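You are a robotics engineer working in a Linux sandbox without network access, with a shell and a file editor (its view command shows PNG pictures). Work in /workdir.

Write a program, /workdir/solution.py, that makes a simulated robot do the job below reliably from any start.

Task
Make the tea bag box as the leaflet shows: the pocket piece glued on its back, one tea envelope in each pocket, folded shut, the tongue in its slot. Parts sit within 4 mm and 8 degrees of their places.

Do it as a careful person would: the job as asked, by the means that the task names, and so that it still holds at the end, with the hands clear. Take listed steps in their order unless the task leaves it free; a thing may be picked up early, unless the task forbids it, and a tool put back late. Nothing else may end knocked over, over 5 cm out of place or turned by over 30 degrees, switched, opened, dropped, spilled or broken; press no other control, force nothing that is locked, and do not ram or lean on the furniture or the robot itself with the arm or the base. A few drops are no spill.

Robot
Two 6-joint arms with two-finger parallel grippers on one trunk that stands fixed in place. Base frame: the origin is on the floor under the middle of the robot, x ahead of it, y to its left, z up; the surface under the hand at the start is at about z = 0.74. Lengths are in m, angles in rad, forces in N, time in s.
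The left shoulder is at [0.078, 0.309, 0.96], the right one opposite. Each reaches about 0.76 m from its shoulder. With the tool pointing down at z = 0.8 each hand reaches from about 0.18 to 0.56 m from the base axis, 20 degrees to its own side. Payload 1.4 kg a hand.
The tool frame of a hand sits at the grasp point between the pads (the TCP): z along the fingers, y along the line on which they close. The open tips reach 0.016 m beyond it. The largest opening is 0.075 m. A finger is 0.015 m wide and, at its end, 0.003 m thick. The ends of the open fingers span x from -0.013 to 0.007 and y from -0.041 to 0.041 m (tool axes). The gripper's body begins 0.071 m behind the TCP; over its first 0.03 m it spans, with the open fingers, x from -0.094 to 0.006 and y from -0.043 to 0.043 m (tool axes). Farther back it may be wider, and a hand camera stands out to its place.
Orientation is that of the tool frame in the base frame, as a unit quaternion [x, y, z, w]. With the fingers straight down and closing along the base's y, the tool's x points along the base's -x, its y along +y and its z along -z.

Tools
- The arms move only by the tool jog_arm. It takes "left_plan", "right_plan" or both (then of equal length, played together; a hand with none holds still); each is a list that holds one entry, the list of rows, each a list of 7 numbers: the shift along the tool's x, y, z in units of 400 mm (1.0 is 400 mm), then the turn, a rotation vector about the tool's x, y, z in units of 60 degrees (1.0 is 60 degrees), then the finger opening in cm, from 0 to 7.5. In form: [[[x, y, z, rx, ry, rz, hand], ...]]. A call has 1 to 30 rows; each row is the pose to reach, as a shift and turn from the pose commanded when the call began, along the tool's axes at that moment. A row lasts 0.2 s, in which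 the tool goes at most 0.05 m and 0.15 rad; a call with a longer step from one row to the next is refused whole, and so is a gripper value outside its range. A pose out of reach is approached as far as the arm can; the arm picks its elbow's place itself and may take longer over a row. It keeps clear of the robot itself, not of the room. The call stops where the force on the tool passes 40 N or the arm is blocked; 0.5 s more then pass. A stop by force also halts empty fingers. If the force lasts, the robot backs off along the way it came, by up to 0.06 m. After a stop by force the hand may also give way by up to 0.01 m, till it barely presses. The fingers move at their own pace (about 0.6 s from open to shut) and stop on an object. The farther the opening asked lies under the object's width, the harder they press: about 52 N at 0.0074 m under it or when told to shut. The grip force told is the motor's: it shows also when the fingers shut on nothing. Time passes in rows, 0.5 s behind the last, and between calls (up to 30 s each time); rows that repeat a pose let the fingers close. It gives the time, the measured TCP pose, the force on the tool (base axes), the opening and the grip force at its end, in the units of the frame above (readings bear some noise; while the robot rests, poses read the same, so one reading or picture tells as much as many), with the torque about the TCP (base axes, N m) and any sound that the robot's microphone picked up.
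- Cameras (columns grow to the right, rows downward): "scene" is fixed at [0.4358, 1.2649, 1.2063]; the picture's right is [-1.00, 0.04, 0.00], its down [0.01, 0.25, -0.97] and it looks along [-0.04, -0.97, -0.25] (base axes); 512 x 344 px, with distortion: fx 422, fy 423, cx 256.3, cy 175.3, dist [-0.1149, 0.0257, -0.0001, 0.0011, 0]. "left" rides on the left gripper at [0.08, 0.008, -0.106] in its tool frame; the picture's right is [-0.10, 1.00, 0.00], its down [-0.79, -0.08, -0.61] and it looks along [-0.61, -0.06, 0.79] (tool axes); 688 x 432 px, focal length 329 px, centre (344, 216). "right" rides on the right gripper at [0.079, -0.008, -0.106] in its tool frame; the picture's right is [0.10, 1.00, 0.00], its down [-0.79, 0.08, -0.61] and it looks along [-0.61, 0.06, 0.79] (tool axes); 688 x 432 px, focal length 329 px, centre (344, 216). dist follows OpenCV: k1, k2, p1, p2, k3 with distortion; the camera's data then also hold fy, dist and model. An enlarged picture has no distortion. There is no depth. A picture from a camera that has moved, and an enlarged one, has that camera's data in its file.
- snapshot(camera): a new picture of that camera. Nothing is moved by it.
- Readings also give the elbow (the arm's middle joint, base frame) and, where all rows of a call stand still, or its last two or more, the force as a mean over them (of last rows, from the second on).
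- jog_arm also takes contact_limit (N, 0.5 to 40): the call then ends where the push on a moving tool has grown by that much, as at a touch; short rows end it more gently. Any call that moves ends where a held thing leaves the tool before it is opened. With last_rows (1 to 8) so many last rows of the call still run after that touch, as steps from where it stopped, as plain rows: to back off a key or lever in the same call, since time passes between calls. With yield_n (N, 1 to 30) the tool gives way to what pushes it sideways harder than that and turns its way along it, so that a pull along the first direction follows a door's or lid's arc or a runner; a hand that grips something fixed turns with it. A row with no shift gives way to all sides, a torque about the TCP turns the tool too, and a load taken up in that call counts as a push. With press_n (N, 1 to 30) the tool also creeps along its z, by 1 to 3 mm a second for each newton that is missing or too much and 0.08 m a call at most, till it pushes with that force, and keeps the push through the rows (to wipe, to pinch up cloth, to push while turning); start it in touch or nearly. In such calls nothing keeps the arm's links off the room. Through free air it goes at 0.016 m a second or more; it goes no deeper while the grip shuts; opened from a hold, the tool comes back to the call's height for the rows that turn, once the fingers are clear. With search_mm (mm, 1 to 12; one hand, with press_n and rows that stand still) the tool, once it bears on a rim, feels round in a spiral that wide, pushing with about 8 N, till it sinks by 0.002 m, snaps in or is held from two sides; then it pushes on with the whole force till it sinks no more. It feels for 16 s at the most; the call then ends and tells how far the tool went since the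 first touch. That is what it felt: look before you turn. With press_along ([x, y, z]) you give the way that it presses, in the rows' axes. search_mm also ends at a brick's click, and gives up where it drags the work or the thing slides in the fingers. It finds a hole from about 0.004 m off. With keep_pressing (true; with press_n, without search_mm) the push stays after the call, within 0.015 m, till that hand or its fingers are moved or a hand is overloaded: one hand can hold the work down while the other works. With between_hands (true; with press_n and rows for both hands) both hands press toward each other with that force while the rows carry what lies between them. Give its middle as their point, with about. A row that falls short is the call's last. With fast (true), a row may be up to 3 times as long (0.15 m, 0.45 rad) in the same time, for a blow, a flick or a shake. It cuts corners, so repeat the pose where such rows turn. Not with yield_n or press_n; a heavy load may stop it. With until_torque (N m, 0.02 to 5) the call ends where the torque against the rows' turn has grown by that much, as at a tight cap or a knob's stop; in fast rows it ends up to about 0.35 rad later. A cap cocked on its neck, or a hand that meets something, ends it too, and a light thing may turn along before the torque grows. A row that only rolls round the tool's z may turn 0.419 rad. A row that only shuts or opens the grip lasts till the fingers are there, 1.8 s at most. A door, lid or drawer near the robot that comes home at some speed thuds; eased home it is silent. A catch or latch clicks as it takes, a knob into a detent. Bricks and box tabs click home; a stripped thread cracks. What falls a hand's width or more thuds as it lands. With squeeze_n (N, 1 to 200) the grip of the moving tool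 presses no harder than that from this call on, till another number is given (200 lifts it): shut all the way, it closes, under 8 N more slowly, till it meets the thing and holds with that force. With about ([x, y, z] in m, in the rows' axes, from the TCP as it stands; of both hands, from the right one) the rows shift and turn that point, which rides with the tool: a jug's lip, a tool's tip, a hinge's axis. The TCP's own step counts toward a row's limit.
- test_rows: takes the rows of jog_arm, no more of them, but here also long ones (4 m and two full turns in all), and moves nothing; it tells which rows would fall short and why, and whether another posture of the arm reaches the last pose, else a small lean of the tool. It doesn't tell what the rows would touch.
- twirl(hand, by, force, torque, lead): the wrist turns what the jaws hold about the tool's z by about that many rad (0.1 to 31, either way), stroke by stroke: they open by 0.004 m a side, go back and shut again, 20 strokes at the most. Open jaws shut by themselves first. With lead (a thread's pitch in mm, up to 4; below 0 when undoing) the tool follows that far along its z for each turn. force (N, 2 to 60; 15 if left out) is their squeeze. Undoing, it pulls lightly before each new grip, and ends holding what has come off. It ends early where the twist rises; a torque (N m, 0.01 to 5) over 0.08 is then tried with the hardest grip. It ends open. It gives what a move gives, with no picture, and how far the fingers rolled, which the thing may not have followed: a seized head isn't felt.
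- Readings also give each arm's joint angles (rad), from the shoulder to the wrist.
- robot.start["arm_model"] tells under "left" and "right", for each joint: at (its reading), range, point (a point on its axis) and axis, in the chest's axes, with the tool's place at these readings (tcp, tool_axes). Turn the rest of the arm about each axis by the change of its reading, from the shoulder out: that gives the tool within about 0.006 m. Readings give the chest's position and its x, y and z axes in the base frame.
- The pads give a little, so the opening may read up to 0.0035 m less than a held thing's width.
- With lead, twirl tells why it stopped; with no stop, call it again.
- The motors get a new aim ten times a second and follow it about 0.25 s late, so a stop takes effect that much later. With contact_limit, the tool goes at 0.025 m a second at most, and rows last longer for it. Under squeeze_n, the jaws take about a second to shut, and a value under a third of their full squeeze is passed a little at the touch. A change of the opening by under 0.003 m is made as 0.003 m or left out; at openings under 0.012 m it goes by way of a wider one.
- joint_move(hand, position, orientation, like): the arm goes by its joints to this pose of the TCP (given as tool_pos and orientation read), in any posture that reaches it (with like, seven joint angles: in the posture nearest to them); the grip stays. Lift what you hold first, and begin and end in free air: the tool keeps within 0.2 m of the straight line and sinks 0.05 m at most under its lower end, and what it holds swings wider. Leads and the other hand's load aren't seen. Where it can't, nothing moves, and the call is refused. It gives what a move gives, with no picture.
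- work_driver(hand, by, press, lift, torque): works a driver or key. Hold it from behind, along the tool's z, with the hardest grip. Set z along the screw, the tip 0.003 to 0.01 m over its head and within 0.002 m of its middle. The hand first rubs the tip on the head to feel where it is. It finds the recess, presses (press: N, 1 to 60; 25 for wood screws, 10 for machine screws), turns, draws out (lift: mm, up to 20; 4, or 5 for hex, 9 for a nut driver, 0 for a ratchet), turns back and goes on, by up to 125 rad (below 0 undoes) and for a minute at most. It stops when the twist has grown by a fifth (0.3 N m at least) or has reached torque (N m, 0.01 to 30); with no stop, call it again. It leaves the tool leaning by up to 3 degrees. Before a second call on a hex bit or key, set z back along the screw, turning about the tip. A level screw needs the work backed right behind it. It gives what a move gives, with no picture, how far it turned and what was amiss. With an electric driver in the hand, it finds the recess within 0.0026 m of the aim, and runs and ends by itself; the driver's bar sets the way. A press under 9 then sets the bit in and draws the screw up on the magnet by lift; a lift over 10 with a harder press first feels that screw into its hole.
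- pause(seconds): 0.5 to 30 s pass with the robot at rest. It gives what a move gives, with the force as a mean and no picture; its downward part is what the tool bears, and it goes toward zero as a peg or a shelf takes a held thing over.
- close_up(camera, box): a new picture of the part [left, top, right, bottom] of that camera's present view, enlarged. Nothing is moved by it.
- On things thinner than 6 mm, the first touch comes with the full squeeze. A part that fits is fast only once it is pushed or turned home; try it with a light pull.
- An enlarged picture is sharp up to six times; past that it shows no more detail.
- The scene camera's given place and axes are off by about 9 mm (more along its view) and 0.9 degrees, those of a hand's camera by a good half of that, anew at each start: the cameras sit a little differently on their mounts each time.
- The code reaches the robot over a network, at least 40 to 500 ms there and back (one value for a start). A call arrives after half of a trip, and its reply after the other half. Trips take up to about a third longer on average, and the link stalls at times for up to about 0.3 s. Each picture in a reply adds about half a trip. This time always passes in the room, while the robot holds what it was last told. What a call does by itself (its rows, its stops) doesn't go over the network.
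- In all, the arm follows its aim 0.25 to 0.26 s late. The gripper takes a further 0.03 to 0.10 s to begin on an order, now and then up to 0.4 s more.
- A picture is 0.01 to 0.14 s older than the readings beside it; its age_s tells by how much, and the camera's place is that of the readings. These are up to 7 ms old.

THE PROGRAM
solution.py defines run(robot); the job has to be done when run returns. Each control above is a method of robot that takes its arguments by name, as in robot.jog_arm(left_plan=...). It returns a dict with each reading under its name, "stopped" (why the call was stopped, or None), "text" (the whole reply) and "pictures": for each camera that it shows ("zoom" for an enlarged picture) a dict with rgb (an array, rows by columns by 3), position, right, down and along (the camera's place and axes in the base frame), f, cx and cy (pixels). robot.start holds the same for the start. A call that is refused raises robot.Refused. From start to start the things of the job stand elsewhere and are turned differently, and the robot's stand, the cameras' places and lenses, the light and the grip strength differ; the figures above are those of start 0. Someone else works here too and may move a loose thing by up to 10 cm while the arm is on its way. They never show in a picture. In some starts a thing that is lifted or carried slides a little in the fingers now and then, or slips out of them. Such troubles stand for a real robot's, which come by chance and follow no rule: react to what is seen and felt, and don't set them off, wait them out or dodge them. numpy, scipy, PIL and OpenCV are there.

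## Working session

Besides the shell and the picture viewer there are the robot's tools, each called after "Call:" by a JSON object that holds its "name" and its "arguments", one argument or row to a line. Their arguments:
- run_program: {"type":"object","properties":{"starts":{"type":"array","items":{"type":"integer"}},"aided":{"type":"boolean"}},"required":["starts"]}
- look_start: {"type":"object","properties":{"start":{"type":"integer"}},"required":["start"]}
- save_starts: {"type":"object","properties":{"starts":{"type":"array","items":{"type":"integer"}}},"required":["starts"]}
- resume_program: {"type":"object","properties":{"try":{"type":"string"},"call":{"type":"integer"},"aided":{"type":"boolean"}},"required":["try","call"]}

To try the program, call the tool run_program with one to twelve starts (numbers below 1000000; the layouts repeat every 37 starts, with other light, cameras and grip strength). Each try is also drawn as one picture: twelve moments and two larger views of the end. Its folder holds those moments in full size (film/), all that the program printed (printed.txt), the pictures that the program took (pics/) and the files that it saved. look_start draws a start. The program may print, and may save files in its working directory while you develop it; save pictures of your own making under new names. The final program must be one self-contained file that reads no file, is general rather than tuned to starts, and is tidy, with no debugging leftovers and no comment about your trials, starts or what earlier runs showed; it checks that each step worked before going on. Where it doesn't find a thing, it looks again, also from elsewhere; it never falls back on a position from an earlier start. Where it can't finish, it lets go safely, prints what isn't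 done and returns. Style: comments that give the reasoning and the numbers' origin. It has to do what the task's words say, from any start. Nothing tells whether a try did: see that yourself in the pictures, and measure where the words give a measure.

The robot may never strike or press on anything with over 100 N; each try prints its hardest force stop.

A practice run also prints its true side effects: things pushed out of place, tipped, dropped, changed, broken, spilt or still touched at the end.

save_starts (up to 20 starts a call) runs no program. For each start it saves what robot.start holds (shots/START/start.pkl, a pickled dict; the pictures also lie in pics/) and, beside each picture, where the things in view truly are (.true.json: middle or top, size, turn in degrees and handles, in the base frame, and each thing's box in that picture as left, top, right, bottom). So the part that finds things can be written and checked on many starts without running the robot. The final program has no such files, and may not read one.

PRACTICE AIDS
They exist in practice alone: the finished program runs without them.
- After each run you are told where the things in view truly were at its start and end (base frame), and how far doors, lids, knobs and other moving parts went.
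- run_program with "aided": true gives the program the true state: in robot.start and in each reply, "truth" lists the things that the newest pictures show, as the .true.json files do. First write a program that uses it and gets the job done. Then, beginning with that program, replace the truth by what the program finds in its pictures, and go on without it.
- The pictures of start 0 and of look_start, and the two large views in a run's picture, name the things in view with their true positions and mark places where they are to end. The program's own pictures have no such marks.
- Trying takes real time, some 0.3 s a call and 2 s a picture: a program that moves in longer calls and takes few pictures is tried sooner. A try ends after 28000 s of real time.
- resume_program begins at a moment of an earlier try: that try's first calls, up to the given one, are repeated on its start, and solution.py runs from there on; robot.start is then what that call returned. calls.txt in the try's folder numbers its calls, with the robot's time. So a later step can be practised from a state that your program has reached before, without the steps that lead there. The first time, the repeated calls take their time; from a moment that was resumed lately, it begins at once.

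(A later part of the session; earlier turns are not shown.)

```bash
cd /workdir && ls && wc -l src/*.py && cat src/k_fold.py
```

```text
across.pkl
build.py
dev0.py
devkit.py
dry.py
e1.py
e10.py
e11.py
e2.py
e3.py
e4.py
e5.py
e6.py
e7.py
e8.py
e9.py
ed.py
exp
kin.py
m1.py
m1b.py
m2.py
m3.py
m30.py
m31.py
m32.py
m33.py
m34.py
m35.py
m36.py
m37.py
m38.py
m39.py
m4.py
m40.py
m41.py
m42.py
m43.py
m44.py
m45.py
m5.py
mont.py
o
pics
runs
s
sharp.py
shots
solution.py
src
src_ctx10_a
src_ctx11_a
src_ctx12_a
src_ctx13_a
src_ctx15_a
src_ctx16_a
src_ctx17_a
src_ctx9_a
start0
t1.py
t10.py
t100.py
t101.py
t102.py
t103.py
t104.py
t105.py
t106.py
t107.py
t108.py
t11.py
t12.py
t13.py
t14.py
t15.py
t16.py
t17.py
t2.py
t20.py
t21.py
t22.py
t23.py
t24.py
t25.py
t26.py
t27.py
t28.py
t29.py
t3.py
t30.py
t31.py
t32.py
t33.py
t34.py
t35.py
t36.py
t4.py
t40.py
t41.py
t42.py
t43.py
t44.py
t45.py
t46.py
t47.py
t48.py
t49.py
t5.py
t50.py
t51.py
t52.py
t53.py
t54.py
t55.py
t56.py
t57.py
t58.py
t59.py
t6.py
t60.py
t61.py
t62.py
t63.py
t64.py
t65.py
t66.py
t67.py
t7.py
t70.py
t71.py
t72.py
t73.py
t74.py
t75.py
t76.py
t77.py
t8.py
t80.py
t81.py
t82.py
t83.py
t84.py
t85.py
t86.py
t87.py
t88.py
t89.py
t9.py
t90.py
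t91.py
t92.py
t93.py
t94.py
t95.py
t96.py
t97.py
t98.py
t99.py
tk
true_off.pkl
vis0.py
   149 src/a_geom.py
   122 src/b_shapes.py
   336 src/c_eyes.py
   212 src/d_arm.py
   131 src/e_room.py
   338 src/f_survey.py
   217 src/g_handle.py
   331 src/h_glue.py
   110 src/i_box.py
    99 src/j_fill.py
   360 src/k_fold.py
    99 src/l_job.py
     4 src/z_run.py
  2508 total


# ------------------------------------------------------------------------------------------------
# Steps 6 to 9: folding. The box lies across the robot, and each hand works on the wing on its own
# side with the tips of its shut fingers, leaning outward so that the two hands keep apart.
# ------------------------------------------------------------------------------------------------
ASIDE = Pose(vec(-11, 0, 0))        # the fingers keep to the far half of the tongue, so that the near half is seen
SPRUNG = 54         # degrees; where a crease comes to rest after it has been folded square
STRIP = -38         # u of the bare strip of the piece's plate, where a fingertip holds the box down


def leaning(box, point, lean):
    """The tool's pose with TIP at a point of the box's frame, the fingers' ends along the creases,
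    the camera toward the robot and the hand leaning toward +u."""
    R = about(Y, lean) @ pointing(-90 * np.sign(box.R[1, 0]))
    return box @ Pose(point - R @ TIP, R)


def resting(box, u, w, lean):
    """The same with the lower edge of the fingers' ends at u and w."""
    return leaning(box, vec(u, 0, w) - about(Y, lean) @ vec(3 * np.sign(lean), 0, 0), lean)


def pushing(box, angles, crease, distance, lean, gap=0.0):
    """The same with the fingers' ends (6 mm thick together) on the outside of the front or the flap,
    at a distance from its crease. While the panel is less steep than the fingers' flank (which
    tapers by 14 degrees), its far edge lies on the flank instead."""
    (u, way), end = CREASES[crease], FRONT_END if crease == FRONT else CREASES[TONGUE][0]
    R = about(Y, -way * max(angles[crease - 1] + angles[crease], 104 - abs(lean)))
    offset = vec(u + way * distance - end, 0, -gap - 3 * abs(R[:, 2] @ about(Y, lean)[:, 0]))
    return leaning(box, panel_frames(angles)[crease + 1] @ vec(end, 0, -CARD) + R @ offset, lean)


def between(*stations, step=10):
    """Angles on the way through these, at most step degrees apart."""
    way = [np.array(stations[0], float)]
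    for station in stations[1:]:
        way += list(np.linspace(way[-1], station, int(np.abs(way[-1] - station).max() / step) + 2)[1:])
    return way


class Folder(Filler):
    def folding_hands(self, box):
        """The hand on the front's side and the one on the top's."""
        return (self.left, self.right) if box.R[1, 0] > 0 else (self.right, self.left)

    def fold_ease(self, box):
        front, top = self.folding_hands(box)
        poses = {front: ((195, 32, 45), (150, 25, 45), (100, 95, 45), (75, 60, 45), (28, 38, 48)),
                 top: ((-160, 55, -50), (-116, 10, -50), (-116, 10, 25), (-104, 2, 22), (-100, 45, 22), (STRIP, 0, -35),
                       (-50, 70, -45), (-25, 50, -26), (-20, 38, 3), (-60, 75, 0))}
        # The more the elbow is stretched, the more the joints' friction makes the hand jerk up and down.
        elbow = top.chain.inverse(leaning(box, vec(-20, 0, 38), 3))[0][2]
        return min(1.5 * elbow - 0.15, *(self.room.ease(
            arm, [leaning(box, vec(u, 0, w), lean) for u, w, lean in poses[arm]], ("box", "table"), 0.0) for arm in poses))

    def seat_envelopes(self):
        """Tipped steeply over its bottom crease, the box lets the envelopes slide home. Their tails are then
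        at u = -24.5, so none of their colours may show on the bare strip behind that."""
        folding = self.places(self.fold_ease, [(55, 125), (-125, -55)])
        pose = self.take_box_to([[p, tipped(p, BOTTOM, 30), tipped(p, BOTTOM, 57)] for p in folding + self.places()])[0]
        self.tip_box(pose, BOTTOM, 57)
        self.set_down(pose)
        view = self.place_for_folding()
        for name, (_, floor) in zip(ORDER, LEDGES):
            shares = [sample(view.mask(name), view.pixels(self.where["box"] @ np.array([vec(u, v, floor + 2.5) for v in range(-20, 21, 2)])), 0).mean() for u in range(-22, -36, -2)]; note("  tail", name, np.array(shares), tr("box", "envelope"))  # DEV
            behind = self.where["box"] @ np.array([vec(-31, v, floor + 2.5) for v in range(-20, 21, 2)])
            if sample(view.mask(name), view.pixels(behind), 0).mean() > 0.4:
                raise Trouble(f"the {name} envelope has not slid home")

    def place_for_folding(self):
        """See to it that the box lies well for both hands, and take a picture of it from over the strip."""
        if self.fold_ease(self.where["box"]) < 0.7:
            folding = self.places(self.fold_ease, [(55, 125), (-125, -55)])
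            if not folding or self.fold_ease(self.where["box"]) < 0.5 * self.fold_ease(folding[0]):
                self.set_down(self.take_box_to([[p] for p in folding])[0])
        arm, holder = self.folding_hands(self.where["box"])
        holder.opening = arm.opening = 0
        self.park(arm)
        self.room.travel(holder, leaning(self.where["box"], vec(STRIP - 10, 0, 75), -35))
        view = self.look(holder)
        self.sight(view, "box")
        self.measure_creases(view, (5, 5, 1, 1, 1))     # little of the top wing shows from here
        return view

    def find_folded(self, arm):
        """After trouble in folding, each wing may be anywhere between raised and folded, so the fit is begun from
        several states of either. False if the box is not where it was."""
        view = self.close_look(arm, "box")
        for wing in (BOTTOM, TOP, BOTTOM):
            guesses = [np.r_[self.angles[:wing], pair, self.angles[wing + 2:]] for pair in ((20, 2), (50, 8), (50, 50), (90, 90))]
            pose, angles, share = max((locate_box([view], self.where["box"], guess, (0.01, 0.01, 0.001, 0.005, 0.005, 0.1), (10, 10, 10, 10, 2))
                                       for guess in guesses), key=lambda entry: entry[2])
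            note("  folded", share, pose, angles, tr(*HING))  # DEV
            if share > 0.6:
                self.angles = angles
                self.put("box", pose)
        return share > 0.7

    def hold_down(self, arm, u, w, lean, force):
        """Set the shut fingertips on a level part of the box and press."""
        pose = resting(self.where["box"], u, w, lean)
        arm.creep(pose.shifted(Z * 0.004), step=0.012)
        arm.settle()
        if not arm.press(force, 0.012):
            raise Trouble("the fingertips have not met the box")
        note("  holding", arm.hand, (arm.pose.p - pose.p) @ self.where["box"].R / MM, arm.force)  # DEV

    def sweep(self, arm, crease, *stations):
        """Push a wing through these stations: the angles of its two creases, the fingertips' distance
        from the outer one, and the hand's lean. A wing that has been folded before starts further on."""
        least = (*stations[0][:2], -np.inf, -np.inf)
        for *pair, distance, lean in between(*np.maximum(stations, least)):
            angles = self.angles.copy()
            angles[crease - 1:crease + 1] = pair
            arm.creep(pushing(self.where["box"], angles, crease, distance, lean), step=0.012)
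            if DEBUG: self.robot.snapshot(camera=arm.hand); note(np.array(pair), distance, tr(*HING), arm.force)  # DEV

    def fold_front(self):
        """One hand holds the box down. The other comes under the front and pushes the bottom up until
        it meets the piece; it slides down the upright front, folds that over and stays on it. The fingers' edge would
        catch in the slot, 60 mm from the crease, so they are below that by the time their tips touch."""
        arm, holder = self.folding_hands(self.where["box"])
        if self.angles[TOP] > 25:       # the wing stands over the strip: it is pushed aside from within
            holder.creep(*(leaning(self.where["box"], vec(u, 0, w), lean) for u, w, lean in ((-25, 80, -30), (-25, 42, -30), (STRIP, 38, -35))), step=0.012)
            self.angles[TOP] = min(self.angles[TOP], 36)
        self.hold_down(holder, STRIP, 0.8, -35, 3)
        self.measure_creases(self.look(holder), 1)
        box, (bottom, front) = self.where["box"], self.angles[:2]
        distance = 52 if front < 25 else 20
        first = 70 if bottom + front < 45 else distance
        start = pushing(box, self.angles - 12 * np.eye(5)[BOTTOM], FRONT, first, 45)
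        self.room.travel(arm, start.shifted(box.R @ vec(42, 0, 10)))
        arm.creep(start, step=0.02)
        self.sweep(arm, FRONT, (bottom - 12, front, first, 45), (max(bottom, 48), 5, distance, 45), (90, 8, distance, 45),
                   (90, 12, 20, 45), (90, 58, 20, 45), (90, 78, 20, 48))
        self.hold_down(arm, 28, 38, 48, 4)
        self.angles[:2] = 90, 90
        holder.go(holder.goal @ back(0.07), step=0.01)
        self.measure_creases(self.look(holder), (6, 6, 2, 2, 1))
        if self.angles[BOTTOM] < 83:
            raise Trouble("the bottom has not come up square")

    def fork(self, lean, gap, top=None):
        """The fingers on either side of the tongue, their ends short of its crease by gap; with top, the
        wing is taken to have that angle."""
        angles = self.angles if top is None else (0, 0, top, 0, 0)
        crease = panel_frames(angles)[FLAP + 1] @ vec(CREASES[TONGUE][0], 0, -CARD / 2)
        return leaning(self.where["box"], crease, lean) @ back(gap * MM)

    def measure_wing(self, arm):
        """From the inner side the tongue stands out against the table. It is small, so it is measured
        in a close-up, starting from several angles."""
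        arm.opening = 2
        arm.go(self.fork(15, 45), step=0.015)
        view, box = self.look(arm), self.where["box"]
        zoom = self.enlarge(view, box @ panel_frames(self.angles)[FLAP + 1] @ np.array([vec(-118, v, 0) for v in (-19, 19)]))
        fits = [locate_box([view, zoom], box, np.r_[self.angles[:TONGUE], guess], UNMOVED, (1, 1, 4, 2, 15)) for guess in (5, 50, 90)]
        box, angles, share = max(fits, key=lambda entry: entry[2])
        note("  wing", *[x for f in fits for x in (np.round(f[1][2:]), f[2])], tr(*HING))  # DEV
        if share < 0.5:
            raise Trouble("the tongue is not to be made out")
        self.angles = np.minimum(angles, 100)       # beyond that the tongue is lost against the flap
        self.put("box", box)

    def crease_tongue(self, arm):
        """It is taken between the fingertips and turned up; then the outer finger wipes it over and presses
        it down to about 160 degrees, from where it springs back to a right angle."""
        def wipe(u, w, lean):
            """The outer finger's inner edge at w, and at u from the crease of the flat flap."""
            return leaning(self.where["box"], vec(CREASES[TONGUE][0] + u, 0, w) + about(Y, lean) @ vec(6, 0, 0), lean)

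        def st(tag): note(tag, tr(*HING), arm.force, ((self.where["box"].inv() @ arm.pose @ TIP) / MM + (116, 0, 0)))  # DEV
        lean = max(-50, self.angles[TOP:].sum() - 90)
        arm.opening = 1.6
        arm.go(self.fork(lean, 40), step=0.015)
        arm.creep(self.fork(lean, 14), step=0.015)
        arm.settle()
        self.measure_creases(self.look(arm), 2)
        arm.creep(self.fork(lean, 1.5), step=0.005)
        arm.fingers(0.3, squeeze_n=200)
        arm.creep(self.fork(22, 1.5), step=0.02)
        # The inner finger feels for the flap on the table, and then keeps just clear of it.
        arm.fingers(1.2)
        arm.creep(wipe(-3.5, 8, 15))
        arm.settle()
        if not arm.press(2, 0.012):
            raise Trouble("the fingertips have not met the flap")
        w = 2 + (self.where["box"].inv() @ arm.pose @ TIP - about(Y, 15) @ vec(6, 0, 0))[2] / MM
        if DEBUG: self.robot.snapshot(camera=arm.hand); st(w)  # DEV
        arm.trim = np.zeros(6)
        arm.creep(wipe(-2, w, 15), wipe(5.5, w, 15), step=0.003)
        arm.settle()
        if DEBUG: self.robot.snapshot(camera=arm.hand); st("over")  # DEV
        arm.creep(wipe(5.5, w, 6), step=0.006)
        arm.settle()
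        arm.press(4, 0.008)
        if DEBUG: self.robot.snapshot(camera=arm.hand); st("pressed")  # DEV
        arm.trim = np.zeros(6)
        arm.go(wipe(-4, w + 4, 10), wipe(-6, 25, 12), step=0.005)
        self.angles[TOP:] = 5, 0, 90

    def raise_wing(self, arm):
        """By the tongue, so far that it stays at about 13 degrees. The crease's friction keeps the tongue on
        the side it came from, so it is turned to a right angle again as the wing goes back."""
        arm.creep(self.fork(8, 16), step=0.015)
        arm.settle()
        arm.creep(self.fork(8, 2.5))
        arm.fingers(0, squeeze_n=8)
        arm.creep(self.fork(13, 2.5, 15), self.fork(22, 2.5, 38), self.fork(18, 2.5, 15), step=0.01)
        arm.fingers(1.6)
        arm.go(self.fork(18, 15, 15), step=0.008)
        self.angles[TOP:TONGUE] = 13, 1

    def bend_tongue(self):
        """The tongue goes into its slot only if it stays at about a right angle, and the wing has to
        stand so high that a finger gets under it."""
        arm = self.folding_hands(self.where["box"])[1]
        for _ in range(8):
            self.measure_wing(arm)
            if self.angles[TONGUE] < 75:
                self.crease_tongue(arm)
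            elif self.angles[TOP] < 9:
                self.raise_wing(arm)
            else:
                return
        raise Trouble("the tongue does not stay bent")

    def sight_slot(self, view, spread):
        slot = self.slot
        sights = [(view, shape, colour, lambda x, shape=shape, camera=view.camera: (slot.nudged(x) @ shape.points, camera))
                  for shape, colour in ((SLIT, "dark"), (OVAL, "white"))]
        x, shares = fit(sights, spread, ROUGH)
        note("  slot", shares, x[:3] @ slot.R / MM, np.degrees(x[5]))  # DEV
        if shares.max() < 0.5:
            raise Trouble("the slot is not to be made out")
        self.slot = slot.nudged(x)

    def feel_front(self):
        box = self.where["box"]
        arm = self.folding_hands(box)[1]
        self.slot = Pose(box @ vec(-15.5, 0, 37.5), about(Z, box.yaw))
        arm.opening = 0
        arm.go(leaning(box, vec(-60, 0, 75), 0), step=0.015)
        arm.creep(resting(self.slot, -12, 12, 0), step=0.03)
        self.sight_slot(self.look(arm), (0.01, 0.01, 0.002, 1e-4, 1e-4, 0.03))
        arm.creep(resting(self.slot, -12, 3, 0))
        arm.settle()
        if not arm.press(2, 0.012):
            raise Trouble("the fingertips have not met the box")
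        note("  front at", self.slot.inv() @ arm.pose @ TIP / MM, arm.force)  # DEV
        self.slot = self.slot.shifted(Z * (arm.pose @ TIP - self.slot.p)[2])
        arm.go(resting(self.slot, -12, 15, 0))

    def fold_top(self):
        box = self.where["box"]
        holder, arm = self.folding_hands(box)
        arm.opening = 0
        arm.go(leaning(box, vec(-50, 0, 85), -10), leaning(box, vec(-140, 0, 50), -45), step=0.015)
        self.measure_creases(self.look(arm), (1, 1, 5, 5, 2))
        box, (top, flap) = self.where["box"], self.angles[TOP:TONGUE]
        start = pushing(box, self.angles, FLAP, 21.5, -45)
        start = start.shifted(Z * max(0, TABLE + 0.003 - (start @ TIP)[2]))
        arm.creep(start.shifted(box.R @ vec(-15, 0, 0)), step=0.012)
        arm.settle()
        arm.creep(start)
        self.sweep(arm, FLAP, (top + 5, flap + 1, 21.5, -45), (30, 5, 21.5, -45), (90, 6, 21.5, -45), (93, 15, 21.5, -45), (92, 60, 21.5, -26))

    def slot_gap(self, arm):
        """How much of the slot's width (mm) shows black ahead of the tongue."""
        view = self.look(arm)
        bare = copy.copy(view)
        bare.hidden = view.hidden.copy()
        bare.hide(self.slot @ (np.array([(u, v, w) for u in (-9, 7) for v in (-14, 14) for w in (1, 4)]) * MM))
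        self.sight_slot(bare, (0.003, 0.003, 0.0002, 1e-4, 1e-4, 0.01))
        side, across = np.sign((self.slot.inv() @ view.camera.p)[1]), np.arange(-3, 5, 0.1)
        grid = self.slot @ (np.array([[(u, side * v, 0) for u in across] for v in np.arange(2, 16, 0.5)]) * MM)
        zoom = self.enlarge(view, grid.reshape(-1, 3))
        red = sample(cv2.GaussianBlur(zoom.rgb[..., 0].astype(np.float32), (0, 0), 1.5), zoom.pixels(grid), 255)
        black, profile = np.percentile(red, 1), red[:10].mean(0)
        note("   profile", black, np.round(profile[::4]))  # DEV
        return 0.1 * np.sum(profile < black + 0.3 * (np.median(profile[across > 3]) - black))

    def tuck(self):
        """With the fingers 14 mm apart, the rear one presses the flap down and carries it along by friction, and
        the front one is hooked over the tongue. The tongue leaves 2.7 mm of the slot's width free: what shows
        of that tells where its tip is. False if it does not find the slot."""
        arm = self.folding_hands(self.slot)[1]

        def hook(u, w, lean=3):
            """The rear finger's inner edge at u and w."""
            return leaning(self.slot, vec(u, 0, w) + about(Y, lean) @ vec(7, 0, 0), lean) @ ASIDE

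        def step(u, w):
            arm.creep(hook(u, w), step=0.004)
            arm.settle(0.001, 2)
            gap = self.slot_gap(arm)
            at = (self.slot.inv() @ arm.pose @ TIP - about(Y, 3) @ vec(7, 0, 0)) / MM
            note("  tuck", u, w, at, "gap", gap, tr(*HING), arm.force)  # DEV
            return at[0], at[2], gap

        def find_slot():
            """The tip is lined up at w = 9, just above the front. At 5.4 it is either 2 mm deep in the slot, or it
            bears on the rim, and then it drops in as it is moved on. Returns the finger's u."""
            u = -11.5
            for _ in range(12):
                at, w, gap = step(u, 9)
                if 0.3 < gap < 2.5:
                    at, w, gap = step(at + gap - 0.3, 5.4)
                    for _ in range(4):
                        if w < 6.1 and 0.3 < gap < (1.9 if arm.clicks == clicks else 3):
                            return at
                        at, w, gap = step(at + (gap - 1 if gap > 0.3 else -1.5), 5.4)
                    arm.creep(hook(at, 9))
                u = at + (gap - 1.2 if gap > 0.3 else -1.8)

        arm.opening, clicks = 1.4, arm.clicks
        arm.creep(hook(-11, 11, -26), hook(-10, 9.5, -12), hook(-10, 9.5, 0), step=0.004)
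        u = find_slot()
        # The flap is taken down, and forward until the tongue stands upright, but no farther than to the click.
        for du, w in () if u is None else ((0.5, 4.4), (1, 3.4), (2.5, 3.4), (4, 3.2), (5.5, 3), (7, 3)):
            if arm.clicks > clicks:
                break
            arm.creep(hook(u + du, w))
            if 1: self.robot.snapshot(camera=arm.hand); note("  home", du, w, self.slot.inv() @ arm.pose @ TIP / MM, tr(*HING))  # DEV
        if u is not None:
            arm.press(4 if arm.clicks > clicks else 10, 0.006)
        arm.go(arm.goal.shifted(Z * 0.04), step=0.005)
        return u is not None

    def is_shut(self, arm):
        """Whether the flap stays down over the slot's edge, by its white print."""
        view = self.look(arm)
        share = max(locate([view], PRINT, "white", self.slot @ Pose(vec(u, 0, 1.5)), (0.004, 0.004, 0.001, 0.01, 0.01, 0.04))[1]
                    for u in (-12, -6, 0, 6, 12))       # the light box follows the fingers a little as they let go
        note("  shut", 0.0, share, arm.clicks, tr(*HING))  # DEV
        return share > 0.5

    def shut(self):
        if min(self.angles[:TONGUE]) > 80:      # the creases spring back unless the tongue holds them
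            return
        self.place_for_folding()
        holder, arm = self.folding_hands(self.where["box"])
        self.fold_front()
        ck(self, "front")  # DEV
        self.bend_tongue()
        ck(self, "bent")  # DEV
        self.feel_front()
        for _ in range(3):
            self.fold_top()
            ck(self, "over")  # DEV
            if self.tuck() and self.is_shut(arm):
                self.angles = SHUT.copy()
                self.put("box", self.where["box"])
                holder.go(holder.goal.shifted(Z * 0.012), holder.goal.shifted(Z * 0.012) @ back(0.06), step=0.006)
                if self.is_shut(arm):
                    return
                break
            self.angles[TOP:TONGUE] = SPRUNG
        raise Trouble("the tongue has not caught in its slot")
```

```bash
cd /workdir && cat src/l_job.py src/z_run.py && cat m1.py && cat build.py
```

```text
# ------------------------------------------------------------------------------------------------
# The job. Each step starts from what is known of the things, so after some trouble the hands back off,
# the things are looked for anew, and the step is simply taken again.
# ------------------------------------------------------------------------------------------------
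class Job(Folder):
    def steps(self):
        """What each step does, the things that it needs, and the step."""
        return [("find the things", [], self.survey),
                ("lay the pocket piece ready", ["box", "piece"], self.lay_piece),
                ("spread the glue", ["box"], self.glue),
                ("set the pocket piece on the back", ["box", "piece"], self.join),
                *((f"put the {name} envelope in", ["box", name], lambda name=name: self.fill(name)) for name in ORDER),
                ("slide the envelopes home", ["box"], self.seat_envelopes),
                ("fold the box shut", ["box"], self.shut)]

    def join(self):
        """The bond is tried by the first lift of the box, so that belongs to this step."""
        if not self.glued:
            self.place_piece()
        self.present_box()

    def back_off(self):
        """Forget what has slipped out, and take both hands up and away from what they were at."""
        for arm in self.arms.values():
            arm.rest()
            for name in [name for name, (hand, _) in self.held.items() if hand == arm.hand]:
                if not arm.gripping:
                    del self.held[name]
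                    arm.load = np.zeros((0, 3))
            if not len(arm.load) and arm.opening > 0:
                arm.fingers(7.5)
            arm.goal, arm.trim = arm.pose, np.zeros(6)
            ways = [arm.goal.shifted(Z * 0.04), arm.goal @ back(0.04)]
            for away in ways if len(arm.load) else ways[::-1]:
                if arm.goal.p[2] < 0.9 and arm.room(away) > 0:
                    arm.go(away, step=0.008)
                    break

    def recover(self, names):
        self.back_off()
        self.angles[:TONGUE] = np.minimum(self.angles[:TONGUE], SPRUNG)
        if self.where.get("box"):
            self.put("box", self.where["box"])
        if "box" in self.held:
            arm, pose = self.arms[self.held["box"][0]], self.arms[self.held["box"][0]].pose @ self.held["box"][1]
            places = sorted(self.places(), key=lambda p: np.linalg.norm(p.minus(pose) * (1, 1, 1, 0, 0, 0.1)))
            pose = first_good(places, lambda p: self.room.ease(arm, [self.tool_for("box", p)], ("table",)), "set the box down")
            self.carry_box(pose)
            self.set_down(pose)
        for arm in (self.left, self.right, self.left):      # either may be in the other's way
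            with contextlib.suppress(Trouble):
                self.park(arm)
        free = [arm for arm in self.arms.values() if not len(arm.load)]
        lost = [name for name in names if name not in self.held and not (name == "piece" and self.glued)]
        if self.angles[BOTTOM] < 15:
            self.find(lost, free)
        elif not self.find_folded(self.folding_hands(self.where["box"])[1]):
            self.find(lost, free)
            self.find_folded(self.folding_hands(self.where["box"])[1])
        for arm in free:
            self.park(arm)

    def finish(self):
        """Whatever is still held is lowered until it rests and let go, and both hands are taken clear."""
        def release(name):
            arm = self.arms[self.held[name][0]]
            height = (arm.pose @ arm.load)[:, 2].min() - TABLE
            arm.go(arm.goal.shifted(Z * -height), step=0.005, contact_limit=6)
            self.let_go(name, None)

        for action, *arguments in [(self.back_off,), *((release, name) for name in self.held), (self.park, self.left), (self.park, self.right)]:
            with contextlib.suppress(Trouble, self.robot.Refused, KeyError):
                action(*arguments)

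    def work(self, first=0):
        steps = self.steps()
        for k, (what, needs, step) in list(enumerate(steps))[first:]:
            for attempt in range(5):
                try:
                    if attempt:
                        self.recover(needs)
                    step()
                    note("DONE", what, tr("box", "piece", "envelope", "glue")); ck(self, f"s{k + 1}")  # DEV
                    break
                except (Trouble, self.robot.Refused) as trouble:
                    note("TROUBLE", what, trouble, tr(*HING, "piece", "envelope", "glue"), traceback.format_exc().split("\n")[-6:-2])  # DEV
                    print(f"Trying to {what}: {trouble}.")
                    if k == 8 and attempt > 1: return  # DEV
            else:
                print("Not done: " + "; ".join(what for what, _, _ in steps[k:]) + ".")
                break
        else:
            print("The box is made.")
        self.finish()


DEBUG = False; TOPVIEW = True  # DEV


def run(robot):
    Job(robot).work()
def main(job):
    job.work()
# build.py main.py [run tag]: dev build -> solution.py ; build.py final -> the deliverable
import sys,glob,re,base64,zlib,pickle
src=''.join(open(f).read() for f in sorted(glob.glob('/workdir/src/[a-y]_*.py')))
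if sys.argv[1]=='final':
    out=''.join(l for l in (src+open('/workdir/src/z_run.py').read()).splitlines(True) if not l.rstrip().endswith('# DEV'))
else:
    c=''
    if len(sys.argv)>2:
        d=sorted(glob.glob(f'/workdir/runs/{sys.argv[2]}*'),key=len)[0]; raw=open(f'{d}/ck_{sys.argv[3]}.pkl','rb').read(); c=base64.b64encode(zlib.compress(raw)).decode(); print('resume',d.split('/')[-1],'call',pickle.loads(raw)['n'])
    out=src+open('/workdir/devkit.py').read()+f'CHECKPOINT={c!r}\n'+open(sys.argv[1]).read()
compile(out,'solution.py','exec'); open('/workdir/solution.py','w').write(out)
```

```bash
cd /workdir && cat src/a_geom.py src/d_arm.py src/e_room.py
```

```text
"""Make the tea bag box as the leaflet shows.

Both arms are first calibrated on pictures of the flat blank, and the other things are found. The left
hand dabs glue on the back panel, puts the bottle back and sets the pocket piece on the glue, watched by
the right hand's camera. The right hand puts the green, the yellow and the purple envelope into the
pockets. Then the bottom and the front are folded over, the tongue is creased, the top and the flap are
folded over, and the tongue is tucked into its slot.

All that is known of the things' places comes from the hands' cameras. Lengths are in m, except in vec()
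and where mm are named; angles are in degrees, except those of the joints and of fits.
"""
import contextlib
import copy
import itertools

import cv2
import numpy as np
from scipy.ndimage import gaussian_filter1d, map_coordinates
from scipy.optimize import least_squares
from scipy.spatial.transform import Rotation

MM = 0.001
X, Y, Z = np.eye(3)


def vec(*mm):
    """A vector in metres from millimetres."""
    return np.array(mm, float) * MM


def unit(v):
    return np.asarray(v, float) / np.linalg.norm(v)


def turn(v):
    """The rotation matrix of a rotation vector (Rodrigues)."""
    return cv2.Rodrigues(np.asarray(v, float))[0]


def about(axis, degrees):
    return turn(unit(axis) * np.radians(degrees))


def rotvec(R):
    return Rotation.from_matrix(R).as_rotvec()


def wrap(degrees):
    return (degrees + 180.0) % 360.0 - 180.0


def heading(v):
    return np.degrees(np.arctan2(v[1], v[0]))


class Pose:
    """A rigid placement. pose @ pose chains them, pose @ points maps points."""

    def __init__(self, p=(0, 0, 0), R=None):
        self.p = np.array(p, float)
        self.R = np.eye(3) if R is None else np.array(R, float)

    def __matmul__(self, other):
        if isinstance(other, Pose):
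            return Pose(self.R @ other.p + self.p, self.R @ other.R)
        return np.asarray(other) @ self.R.T + self.p

    def inv(self):
        return Pose(-self.R.T @ self.p, self.R.T)

    def shifted(self, d):
        return Pose(self.p + d, self.R)

    def nudged(self, x):
        """Shifted by x[:3] and turned by x[3:] about its own origin, both in the outer axes."""
        return Pose(self.p + x[:3], turn(x[3:6]) @ self.R)

    def minus(self, other):
        return np.r_[self.p - other.p, rotvec(self.R @ other.R.T)]

    @property
    def yaw(self):
        return heading(self.R[:, 0])

    def __repr__(self):
        return f"({np.round(self.p / MM, 1)} mm, {np.round(np.degrees(rotvec(self.R)), 1)} deg)"


def pointing(yaw, pitch=0.0, roll=0.0):
    """Tool axes: fingers down and the camera behind them for one who faces along yaw; pitch
    swings the fingertips forward, roll swings them to the left."""
    return about(Z, yaw) @ about(Y, -pitch) @ about(X, roll) @ np.diag([-1.0, 1.0, -1.0])


class Chain:
    """An arm's kinematics, from robot.start["arm_model"]. The third of its seven joints is fixed."""
    MOVING = [0, 1, 3, 4, 5, 6]

    def __init__(self, start, hand):
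        model = start["arm_model"][hand]
        chest = Pose(start["chest position"], np.array(start["chest axes"]).T)
        self.at = np.array(model["at"])[self.MOVING]
        self.limits = np.array(model["range"])[self.MOVING]
        self.points = chest @ np.array(model["point"])[self.MOVING]
        self.axes = np.array([unit(chest.R @ model["axis"][j]) for j in self.MOVING])
        u, _, vt = np.linalg.svd(np.array(model["tool_axes"]).T)
        self.tool = chest @ Pose(model["tcp"], u @ vt)
        # With the elbow and the wrist's yaw at a right angle and all else at zero, the upper arm
        # stands up and the hand points ahead: the link lengths for the inverse are read off there.
        tool, points, axes = self.forward([0, 0, np.pi / 2, 0, np.pi / 2, 0], True)
        self.base = points[0]
        self.signs = np.sign([axes[0, 2], axes[4, 2], axes[5, 0]])
        wrist = np.array([points[4, 0], self.base[1], points[3, 2]])
        self.wrist_in_tool = tool.inv() @ wrist
        self.shoulder = np.array([points[1, 0] - self.base[0], points[1, 2]])
        self.upper = points[2, 2] - points[1, 2]
        fore = points[3] - points[2]
        self.fore, self.fore_bend = np.hypot(fore[0], fore[2]), np.arctan2(fore[2], fore[0])
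        self.hand = wrist[0] - points[3, 0]

    def forward(self, q, with_joints=False):
        link, points, axes = Pose(), [], []
        for point, axis, angle in zip(self.points, self.axes, np.asarray(q) - self.at):
            points.append(link @ point)
            axes.append(link.R @ axis)
            R = turn(axis * angle)
            link = link @ Pose(point - R @ point, R)
        tool = link @ self.tool
        return (tool, np.array(points), np.array(axes)) if with_joints else tool

    def inverse(self, pose):
        """Joint angles (elbow up) and the least room that is left to a joint's limit or to the
        stretched arm, in rad; below zero the pose is out of reach."""
        wrist = pose @ self.wrist_in_tool - self.base
        swing = np.arctan2(wrist[1], wrist[0])
        R = turn(Z * -swing) @ pose.R
        dip, yaw = np.arctan2(-R[2, 2], R[0, 2]), np.arcsin(np.clip(R[1, 2], -1, 1))
        rest = (turn(Y * dip) @ turn(Z * yaw)).T @ R
        roll = np.arctan2(rest[2, 1], rest[1, 1])
        ahead = np.hypot(wrist[0], wrist[1]) - self.hand * np.cos(dip) - self.shoulder[0]
        up = wrist[2] + self.base[2] + self.hand * np.sin(dip) - self.shoulder[1]
        cos = (ahead ** 2 + up ** 2 - self.upper ** 2 - self.fore ** 2) / (2 * self.upper * self.fore)
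        bend = np.arccos(np.clip(cos, -1, 1))
        lean = np.arctan2(ahead, up) - np.arctan2(self.fore * np.sin(bend), self.upper + self.fore * np.cos(bend))
        elbow = bend + self.fore_bend
        q = np.array([swing * self.signs[0], lean, elbow, dip + np.pi / 2 - lean - elbow,
                      np.pi / 2 + yaw * self.signs[1], roll * self.signs[2]])
        stretch = bend - 0.25 if cos < 1 else -0.25 - (cos - 1) * 3
        return q, min(np.min(q - self.limits[:, 0]), np.min(self.limits[:, 1] - q), stretch)


# ------------------------------------------------------------------------------------------------
# The arms. The readings come from the motors, so the true pose is modelled: an offset in each joint,
# a shift and tilt of the arm's foot, a shift and turn of the camera on its mount, a shift of the hand.
# Bench.calibrate finds these numbers; all poses outside this class are true poses.
# ------------------------------------------------------------------------------------------------
class Trouble(Exception):
    """A step has not worked, or cannot be done as things stand."""


ERROR_SPREAD = np.r_[0.01, [0.04] * 5, [0.008] * 3, [0.015] * 2, [0.005] * 3, [0.008] * 3, 0.0015, 0.0015, 0.004]
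# The joints give under the hand's weight, by so many rad for each metre of its lever (measured).
GIVE = np.array([0, 0.017, 0.014, 0.08, 0.09, 0])
FRICTION = 2.5      # N; in free air the upward force reads up to so much, from the joints' friction
# Balls (x, y, z, radius in mm, tool frame) that cover the hand's body, its motor and its camera.
HAND_BALLS = np.array([(x, y, -82, 27) for x in (-70, -44, -16) for y in (-26, 26)]
                      + [(-44, 0, z, 36) for z in (-115, -145, -175)]
                      + [(80, 0, -106, 25), (50, 0, -116, 14), (20, 0, -124, 14)]) * MM

FINGER_BALLS = np.array([(x, 0.8 * r, z, r) for x, z, r in (
    (-3, 11, 4), (-3, -5, 8), (-22, -8, 8), (-5, -30, 12), (-42, -30, 12), (-5, -50, 14), (-75, -52, 14))]) * MM


class Arm:
    clicks = 0          # how many have been heard
    refused = False     # whether the robot cut the last move short to keep clear of itself

    def __init__(self, robot, hand):
        self.robot, self.hand, self.chain = robot, hand, Chain(robot.start, hand)
        self.error = np.zeros(len(ERROR_SPREAD))
        self.note(robot.start)
        picture = robot.start["pictures"][hand]
        axes = Rotation.from_matrix(np.transpose([picture["right"], picture["down"], picture["along"]])).as_matrix()
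        self.given_mount = self.chain.forward(self.q).inv() @ Pose(picture["position"], axes)
        self.command = self.q           # the joint angles of the pose last commanded
        self.trim = np.zeros(6)         # what has to be commanded on top to arrive, in the joints
        self.goal = self.pose
        self.opening = 7.5 if self.width > 0.07 else 100 * self.width       # as commanded, cm
        self.load = np.zeros((0, 3))    # points of the held thing, in the tool's frame

    def note(self, reply):
        read = Pose(reply[self.hand + "_tool_pos"], Rotation.from_quat(reply[self.hand + "_orientation"]).as_matrix())
        self.q = self.chain.inverse(read)[0]
        self.width, self.squeeze = reply[self.hand + "_width"], reply[self.hand + "_gripper_force"]
        self.force, self.time = np.array(reply[self.hand + "_force"]), reply["time"]

    def offsets(self, q, error):
        """True minus read joint angles."""
        tool, points, axes = self.chain.forward(q, True)
        lever = tool @ vec(-35, 0, -95) - points
        return error[:6] + GIVE * (lever[:, 0] * axes[:, 1] - lever[:, 1] * axes[:, 0])

    def foot(self, error):
        R = turn(np.r_[error[9:11], 0])
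        return Pose(self.chain.base - R @ self.chain.base + error[6:9], R)

    def tool(self, q, error=None):
        error = self.error if error is None else error
        return self.foot(error) @ self.chain.forward(q + self.offsets(q, error)) @ Pose(error[17:])

    def mount(self, error=None):
        return self.given_mount.nudged((self.error if error is None else error)[11:17])

    def camera(self, q, error=None):
        return self.tool(q, error) @ self.mount(error)

    @property
    def pose(self):
        return self.tool(self.q)

    @property
    def gripping(self):
        return self.squeeze > 1.5 and self.width > 0.002

    def joints_for(self, pose):
        """The readings at which the tool truly has this pose."""
        q, room = self.chain.inverse(self.foot(self.error).inv() @ pose @ Pose(-self.error[17:]))
        if room < -0.1 or self.room(pose) < -0.01:
            raise Trouble(f"the {self.hand} hand cannot reach {pose}")
        return q - self.offsets(q, self.error)

    def room(self, pose):
        """How far (rad) the pose is from the end of the arm's range, whichever way it is read. The robot also keeps the
        camera 94 mm from the arm's first axis, or less above the shoulder (measured): 5 mm of that count as 0.1 rad."""
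        q, room = self.chain.inverse(self.foot(self.error).inv() @ pose @ Pose(-self.error[17:]))
        spare = np.linalg.norm((pose @ self.given_mount.p - self.chain.base)[:2]) - 0.094
        if spare < 0.05 and room > -0.1:
            camera = self.chain.forward(q - self.offsets(q, self.error)) @ self.given_mount.p
            spare = np.linalg.norm((camera - self.chain.base)[:2]) - 0.094 + 0.4 * max(0, camera[2] - self.chain.shoulder[1])
        q = q - self.error[:6]
        return min(room, np.min(q - self.chain.limits[:, 0]), np.min(self.chain.limits[:, 1] - q), 20 * spare)

    def balls(self, q, opening=None):
        """Balls (x, y, z, radius) at these joint angles: those of the hand's body and the forearm,
        and those of the fingers and their load."""
        tool, points, _ = self.chain.forward(q + self.error[:6], True)
        tool, points = self.foot(self.error) @ tool @ Pose(self.error[17:]), self.foot(self.error) @ points
        half = (self.width if opening is None else opening) / 2
        fingers = np.r_[FINGER_BALLS + (0, half, 0, 0), (FINGER_BALLS + (0, half, 0, 0)) * (1, -1, 1, 1),
                        np.c_[self.load, np.zeros(len(self.load))]]
        links = [(*points[4], 0.042), (*points[3], 0.045)] + [
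            (*(points[3] + (points[2] - points[3]) * s), 0.036) for s in (0.25, 0.5, 0.75, 1)]
        return np.r_[np.c_[tool @ HAND_BALLS[:, :3], HAND_BALLS[:, 3]], links], np.c_[tool @ fingers[:, :3], fingers[:, 3]]

    def bulk(self):
        return np.concatenate(self.balls(self.q))

    def play(self, path, **options):
        """Command these joint angles, one a row. False if the call was stopped or fell short."""
        for first in range(0, len(path), 30):
            origin, part = self.chain.forward(self.command).inv(), path[first:first + 30]
            steps = [origin @ self.chain.forward(q) for q in part]
            rows = [[*map(float, step.p / 0.4), *map(float, rotvec(step.R) / np.radians(60)), float(self.opening)]
                    for step in steps]
            reply = self.robot.jog_arm(**{self.hand + "_plan": [rows]}, **options)
            self.note(reply)
            self.clicks += "heard: click" in reply["text"]
            self.refused = "out of reach" in reply["text"]
            if reply["stopped"] or self.refused:
                self.command, self.goal = self.q, self.pose
                return False
            self.command = part[-1]
        return True

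    def through(self, joints, step=0.03, **options):
        """Pass through these joint readings, in rows of at most step and 0.12 rad (the limit is 0.15)."""
        path, low, high = [self.command], self.chain.limits[:, 0] + 0.005, self.chain.limits[:, 1] - 0.005
        for q in joints:
            a, b = path[-1], np.clip(q + self.trim, low, high)
            poses = [self.chain.forward(a + (b - a) * s) for s in np.linspace(0, 1, 6)]
            moves = np.array([n.minus(p) for p, n in zip(poses, poses[1:])]) * 5
            rows = int(max(np.linalg.norm(moves[:, :3], axis=1).max() / step,
                           np.linalg.norm(moves[:, 3:], axis=1).max() / 0.12)) + 1
            path += [a + (b - a) * (i + 1) / rows for i in range(rows)]
        self.goal = self.tool(joints[-1])
        return self.play(path[1:], **options)

    def go(self, *poses, step=0.02, **options):
        """Straight lines from the last goal through these poses. False if the call was stopped."""
        joints, at = [], self.goal
        for pose in poses:
            d = pose.minus(at)
            count = int(max(np.linalg.norm(d[:3]) / step, np.linalg.norm(d[3:]) / 0.1) * 1.05) + 1
            joints += [self.joints_for(at.nudged(d * (i + 1) / count)) for i in range(count)]
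            at = pose
        done = self.through(joints, step * 1.5, **options)
        if done:
            self.goal = poses[-1]
        return done

    def settle(self, within=0.0005, tries=5):
        """The joints' friction leaves the tool off its goal: add what is missing to the command."""
        goal = self.goal
        for _ in range(tries):
            miss = goal.minus(self.pose)
            if np.linalg.norm(miss[:3]) < within and np.linalg.norm(miss[3:]) < within * 20:
                break
            self.trim = np.clip(self.trim + 0.8 * (self.joints_for(goal) - self.q), -0.025, 0.025)
            if not self.go(goal):
                break

    def alight(self, pose):
        """Come down to a pose from 10 mm above it, with every joint on the move. The friction then leaves the
        tool off by much the same each time, so that a few repeats bring it to within some tenths of a mm."""
        q = self.joints_for(pose)
        above = self.joints_for(pose.shifted(Z * 0.01)) - q
        above = np.where(above > -0.003, np.maximum(above, 0.015), np.minimum(above, -0.015))
        self.play([q + self.trim + above * s for s in (0.5, 1, 1, 0.75, 0.5, 0.25, 0, 0)])
        self.rest()
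        self.goal, self.trim = pose, np.clip(self.trim + 0.4 * (q - self.q), -0.025, 0.025)

    def creep(self, *poses, step=0.006):
        """Along straight lines in short calls, each of which makes up for the lag of the one before."""
        for pose in poses:
            start, d = self.goal, pose.minus(self.goal)
            count = int(max(np.linalg.norm(d[:3]) / step, np.linalg.norm(d[3:]) / (10 * step))) + 1
            for i in range(count):
                self.trim = np.clip(self.trim + 0.5 * (self.joints_for(self.goal) - self.q), -0.03, 0.03)
                if not self.go(start.nudged(d * (i + 1) / count), step=step / 2):
                    raise Trouble(f"the {self.hand} hand was stopped")

    def press(self, force, reach):
        """Step down until the tool pushes with this force; False if nothing is met within reach.
        The push lasts until the next move."""
        start = self.pose.p[2]
        while self.force[2] < force + FRICTION and start - self.pose.p[2] < reach and start - self.goal.p[2] < reach + 0.02:
            self.go(self.goal.shifted(Z * -0.0015))
        self.goal = Pose((*self.goal.p[:2], self.pose.p[2]), self.goal.R)
        return self.force[2] >= force + FRICTION

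    def fingers(self, cm, **options):
        """Set the opening and wait until the fingers have stopped."""
        self.opening = cm
        for _ in range(8):
            before = self.width
            self.play([self.command] * 2, **options)
            if abs(self.width - before) < 0.0003 if self.squeeze > 1.5 else abs(self.width - cm / 100) < 0.0012:
                break

    def rest(self):
        """The arm creeps on for a second or so after a move: wait until it stands."""
        for _ in range(6):
            before = self.q
            self.note(self.robot.pause(seconds=0.5))
            if np.abs(self.q - before).max() < 0.002:
                break

    def look(self):
        """A picture; it is older than its readings, so the arm has to be at rest."""
        self.rest()
        return View(self, self.robot.snapshot(camera=self.hand)["pictures"][self.hand])


# ------------------------------------------------------------------------------------------------
# The room. The robot does not keep clear of it by itself, so each thing is kept as a block.
# ------------------------------------------------------------------------------------------------
def block(pose, points):
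    """The block round some points of a frame: (pose of its middle, half sizes)."""
    low, high = np.min(points, 0), np.max(points, 0)
    return pose @ Pose((low + high) / 2), (high - low) / 2


def first_good(options, ease, what):
    """The first option with an ease of 1, or else the best."""
    best = (0.15, None)
    for option in options:
        best = max(best, (ease(option), option), key=lambda entry: entry[0])
        if best[0] >= 1:
            break
    note("  ease", what, best[0])  # DEV
    if best[1] is None:
        raise Trouble(f"no room to {what}")
    return best[1]


def apart(balls, others):
    """The distances between two sets of balls (x, y, z, radius)."""
    return np.linalg.norm(balls[:, None, :3] - others[:, :3], axis=2) - others[:, 3] - balls[:, 3:]


class Room:
    def __init__(self, arms):
        self.arms = arms
        # The plate that the arms stand on, as the cameras show it.
        self.blocks = {"plate": block(Pose(), [(-0.3, -0.45, 0.7), (0.16, 0.45, 0.87)])}

    def gap(self, balls, without=(), beside=None):
        """The least distance from these balls to the table, the blocks and another set of balls."""
        gaps = [] if "table" in without else [balls[:, 2] - TABLE - balls[:, 3]]
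        for name, (pose, half) in self.blocks.items():
            if name not in without:
                out = np.abs(pose.inv() @ balls[:, :3]) - half
                gaps.append(np.linalg.norm(np.maximum(out, 0), axis=1) + np.minimum(out.max(1), 0) - balls[:, 3])
        return min(np.min(gaps), np.inf if beside is None else apart(balls, beside).min())

    def other(self, arm):
        return self.arms["left" if arm.hand == "right" else "right"]

    def beside(self, arm):
        """The other arm with 35 mm added all round, for poses in which the hands need not be close."""
        return self.other(arm).bulk() + vec(0, 0, 0, 35)

    def ease(self, arm, poses, near=(), opening=None, beside=None):
        """How comfortably the arm takes all these poses: 1 stands for 0.1 rad left in every joint
        and 15 mm round the hand, and below 0 a pose is out of reach or touches something. The
        fingers and their load may come close to the things named in near. If the box is among them, it is
        left out altogether, so that places to which it is yet to be taken can be rated."""
        least = np.inf
        for pose in poses:
            least = min(least, arm.room(pose) / 0.1)
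            if least <= 0:
                return least
        for pose in poses:
            body, fingers = arm.balls(arm.joints_for(pose), opening)
            least = min(least, self.gap(body, {"box"} & set(near), beside) / 0.015, self.gap(fingers, near, beside) / 0.015)
            if least <= 0:
                break
        return least

    def way(self, arm, pose):
        """Joint readings by which the arm gets to a pose. At either end it rises as far as it must to keep clear of
        the room, and swings outward to keep clear of the other arm: the robot may refuse to bring them within 60 mm."""
        beside, ends = self.other(arm).bulk(), (arm.joints_for(arm.goal), arm.joints_for(pose))
        opening, outward = max(arm.width, arm.opening / 100), np.eye(6)[0] * np.sign(arm.chain.base[1]) * arm.chain.signs[0]

        def gaps(q):
            """20 mm is ample for both."""
            balls = np.concatenate(arm.balls(q, opening))
            return np.array([self.gap(balls), 0.02 + (apart(balls, beside).min() - 0.07) / 2])

        def raised(q, height):
            """Straight up, and as far back toward the arm's base as its reach asks for."""
            at = arm.tool(q)
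            for back in (0, 0.03, 0.06, 0.1, 0.15, 0.2):
                above = at.shifted(Z * height + unit((arm.chain.base - at.p) * (1, 1, 0)) * back)
                if arm.room(above) > 0.02:
                    return arm.joints_for(above)
            return np.clip(q - np.array([0, 3, 0, 0, 0, 0]) * height, *arm.chain.limits.T)

        def exits(q):
            """(cost, stations) for the ways of leaving an end."""
            for height in (0, 0.03, 0.07, 0.12, 0.18):
                stations = [q, raised(q, height)] if height else [q]
                yield height, stations
                yield height + 0.1, stations + [stations[-1] + 0.35 * outward]

        if gaps(ends[1])[1] < min(0.008, gaps(ends[0])[1]):
            raise Trouble(f"the other arm is in the {arm.hand} hand's way")
        wanted, best = np.minimum(0.02, np.minimum(*map(gaps, ends)) - (0.002, 0.001)), (-np.inf, None)
        for _, way in sorted(((a + b, out + home[::-1]) for a, out in exits(ends[0]) for b, home in exits(ends[1])), key=lambda entry: entry[0]):
            spare = np.inf
            for q in (a + (b - a) * s for a, b in zip(way, way[1:]) for s in np.linspace(0, 1, int(np.abs(b - a).max() / 0.06) + 3)):
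                # Away from the ends a full 20 mm is asked for, since things may not be quite where they seem.
                away = min(np.linalg.norm(arm.chain.forward(q).p - arm.chain.forward(end).p) for end in ends)
                spare = min(spare, *(gaps(q) - np.minimum(0.02, wanted + (max(0, away - 0.02) / 4, 0))))
                if spare < best[0] + 0.001:
                    break
            else:
                best = (spare, way)
            if best[0] >= 0:
                break
        if best[0] < -0.012:
            raise Trouble(f"no clear way for the {arm.hand} hand")
        return best[1][1:]

    def give_way(self, arm):
        """Move 30 mm straight away from the other arm, but not downward."""
        own, other = arm.bulk(), self.other(arm).bulk()
        i, j = np.unravel_index(apart(own, other).argmin(), (len(own), len(other)))
        away = arm.goal.shifted(0.03 * unit(np.maximum((own[i] - other[j])[:3], (-1, -1, 0))))
        return self.ease(arm, [away]) > 0 and arm.go(away)

    def travel(self, arm, pose, step=0.035):
        """Take the arm by its joints to a pose."""
        for _ in range(4):
            way, arm.trim = self.way(arm, pose), np.zeros(6)
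            if arm.through(way, step):
                arm.goal = pose
                return
            if not (arm.refused and self.give_way(arm)):
                break
        raise Trouble(f"the {arm.hand} hand was stopped on its way")
```

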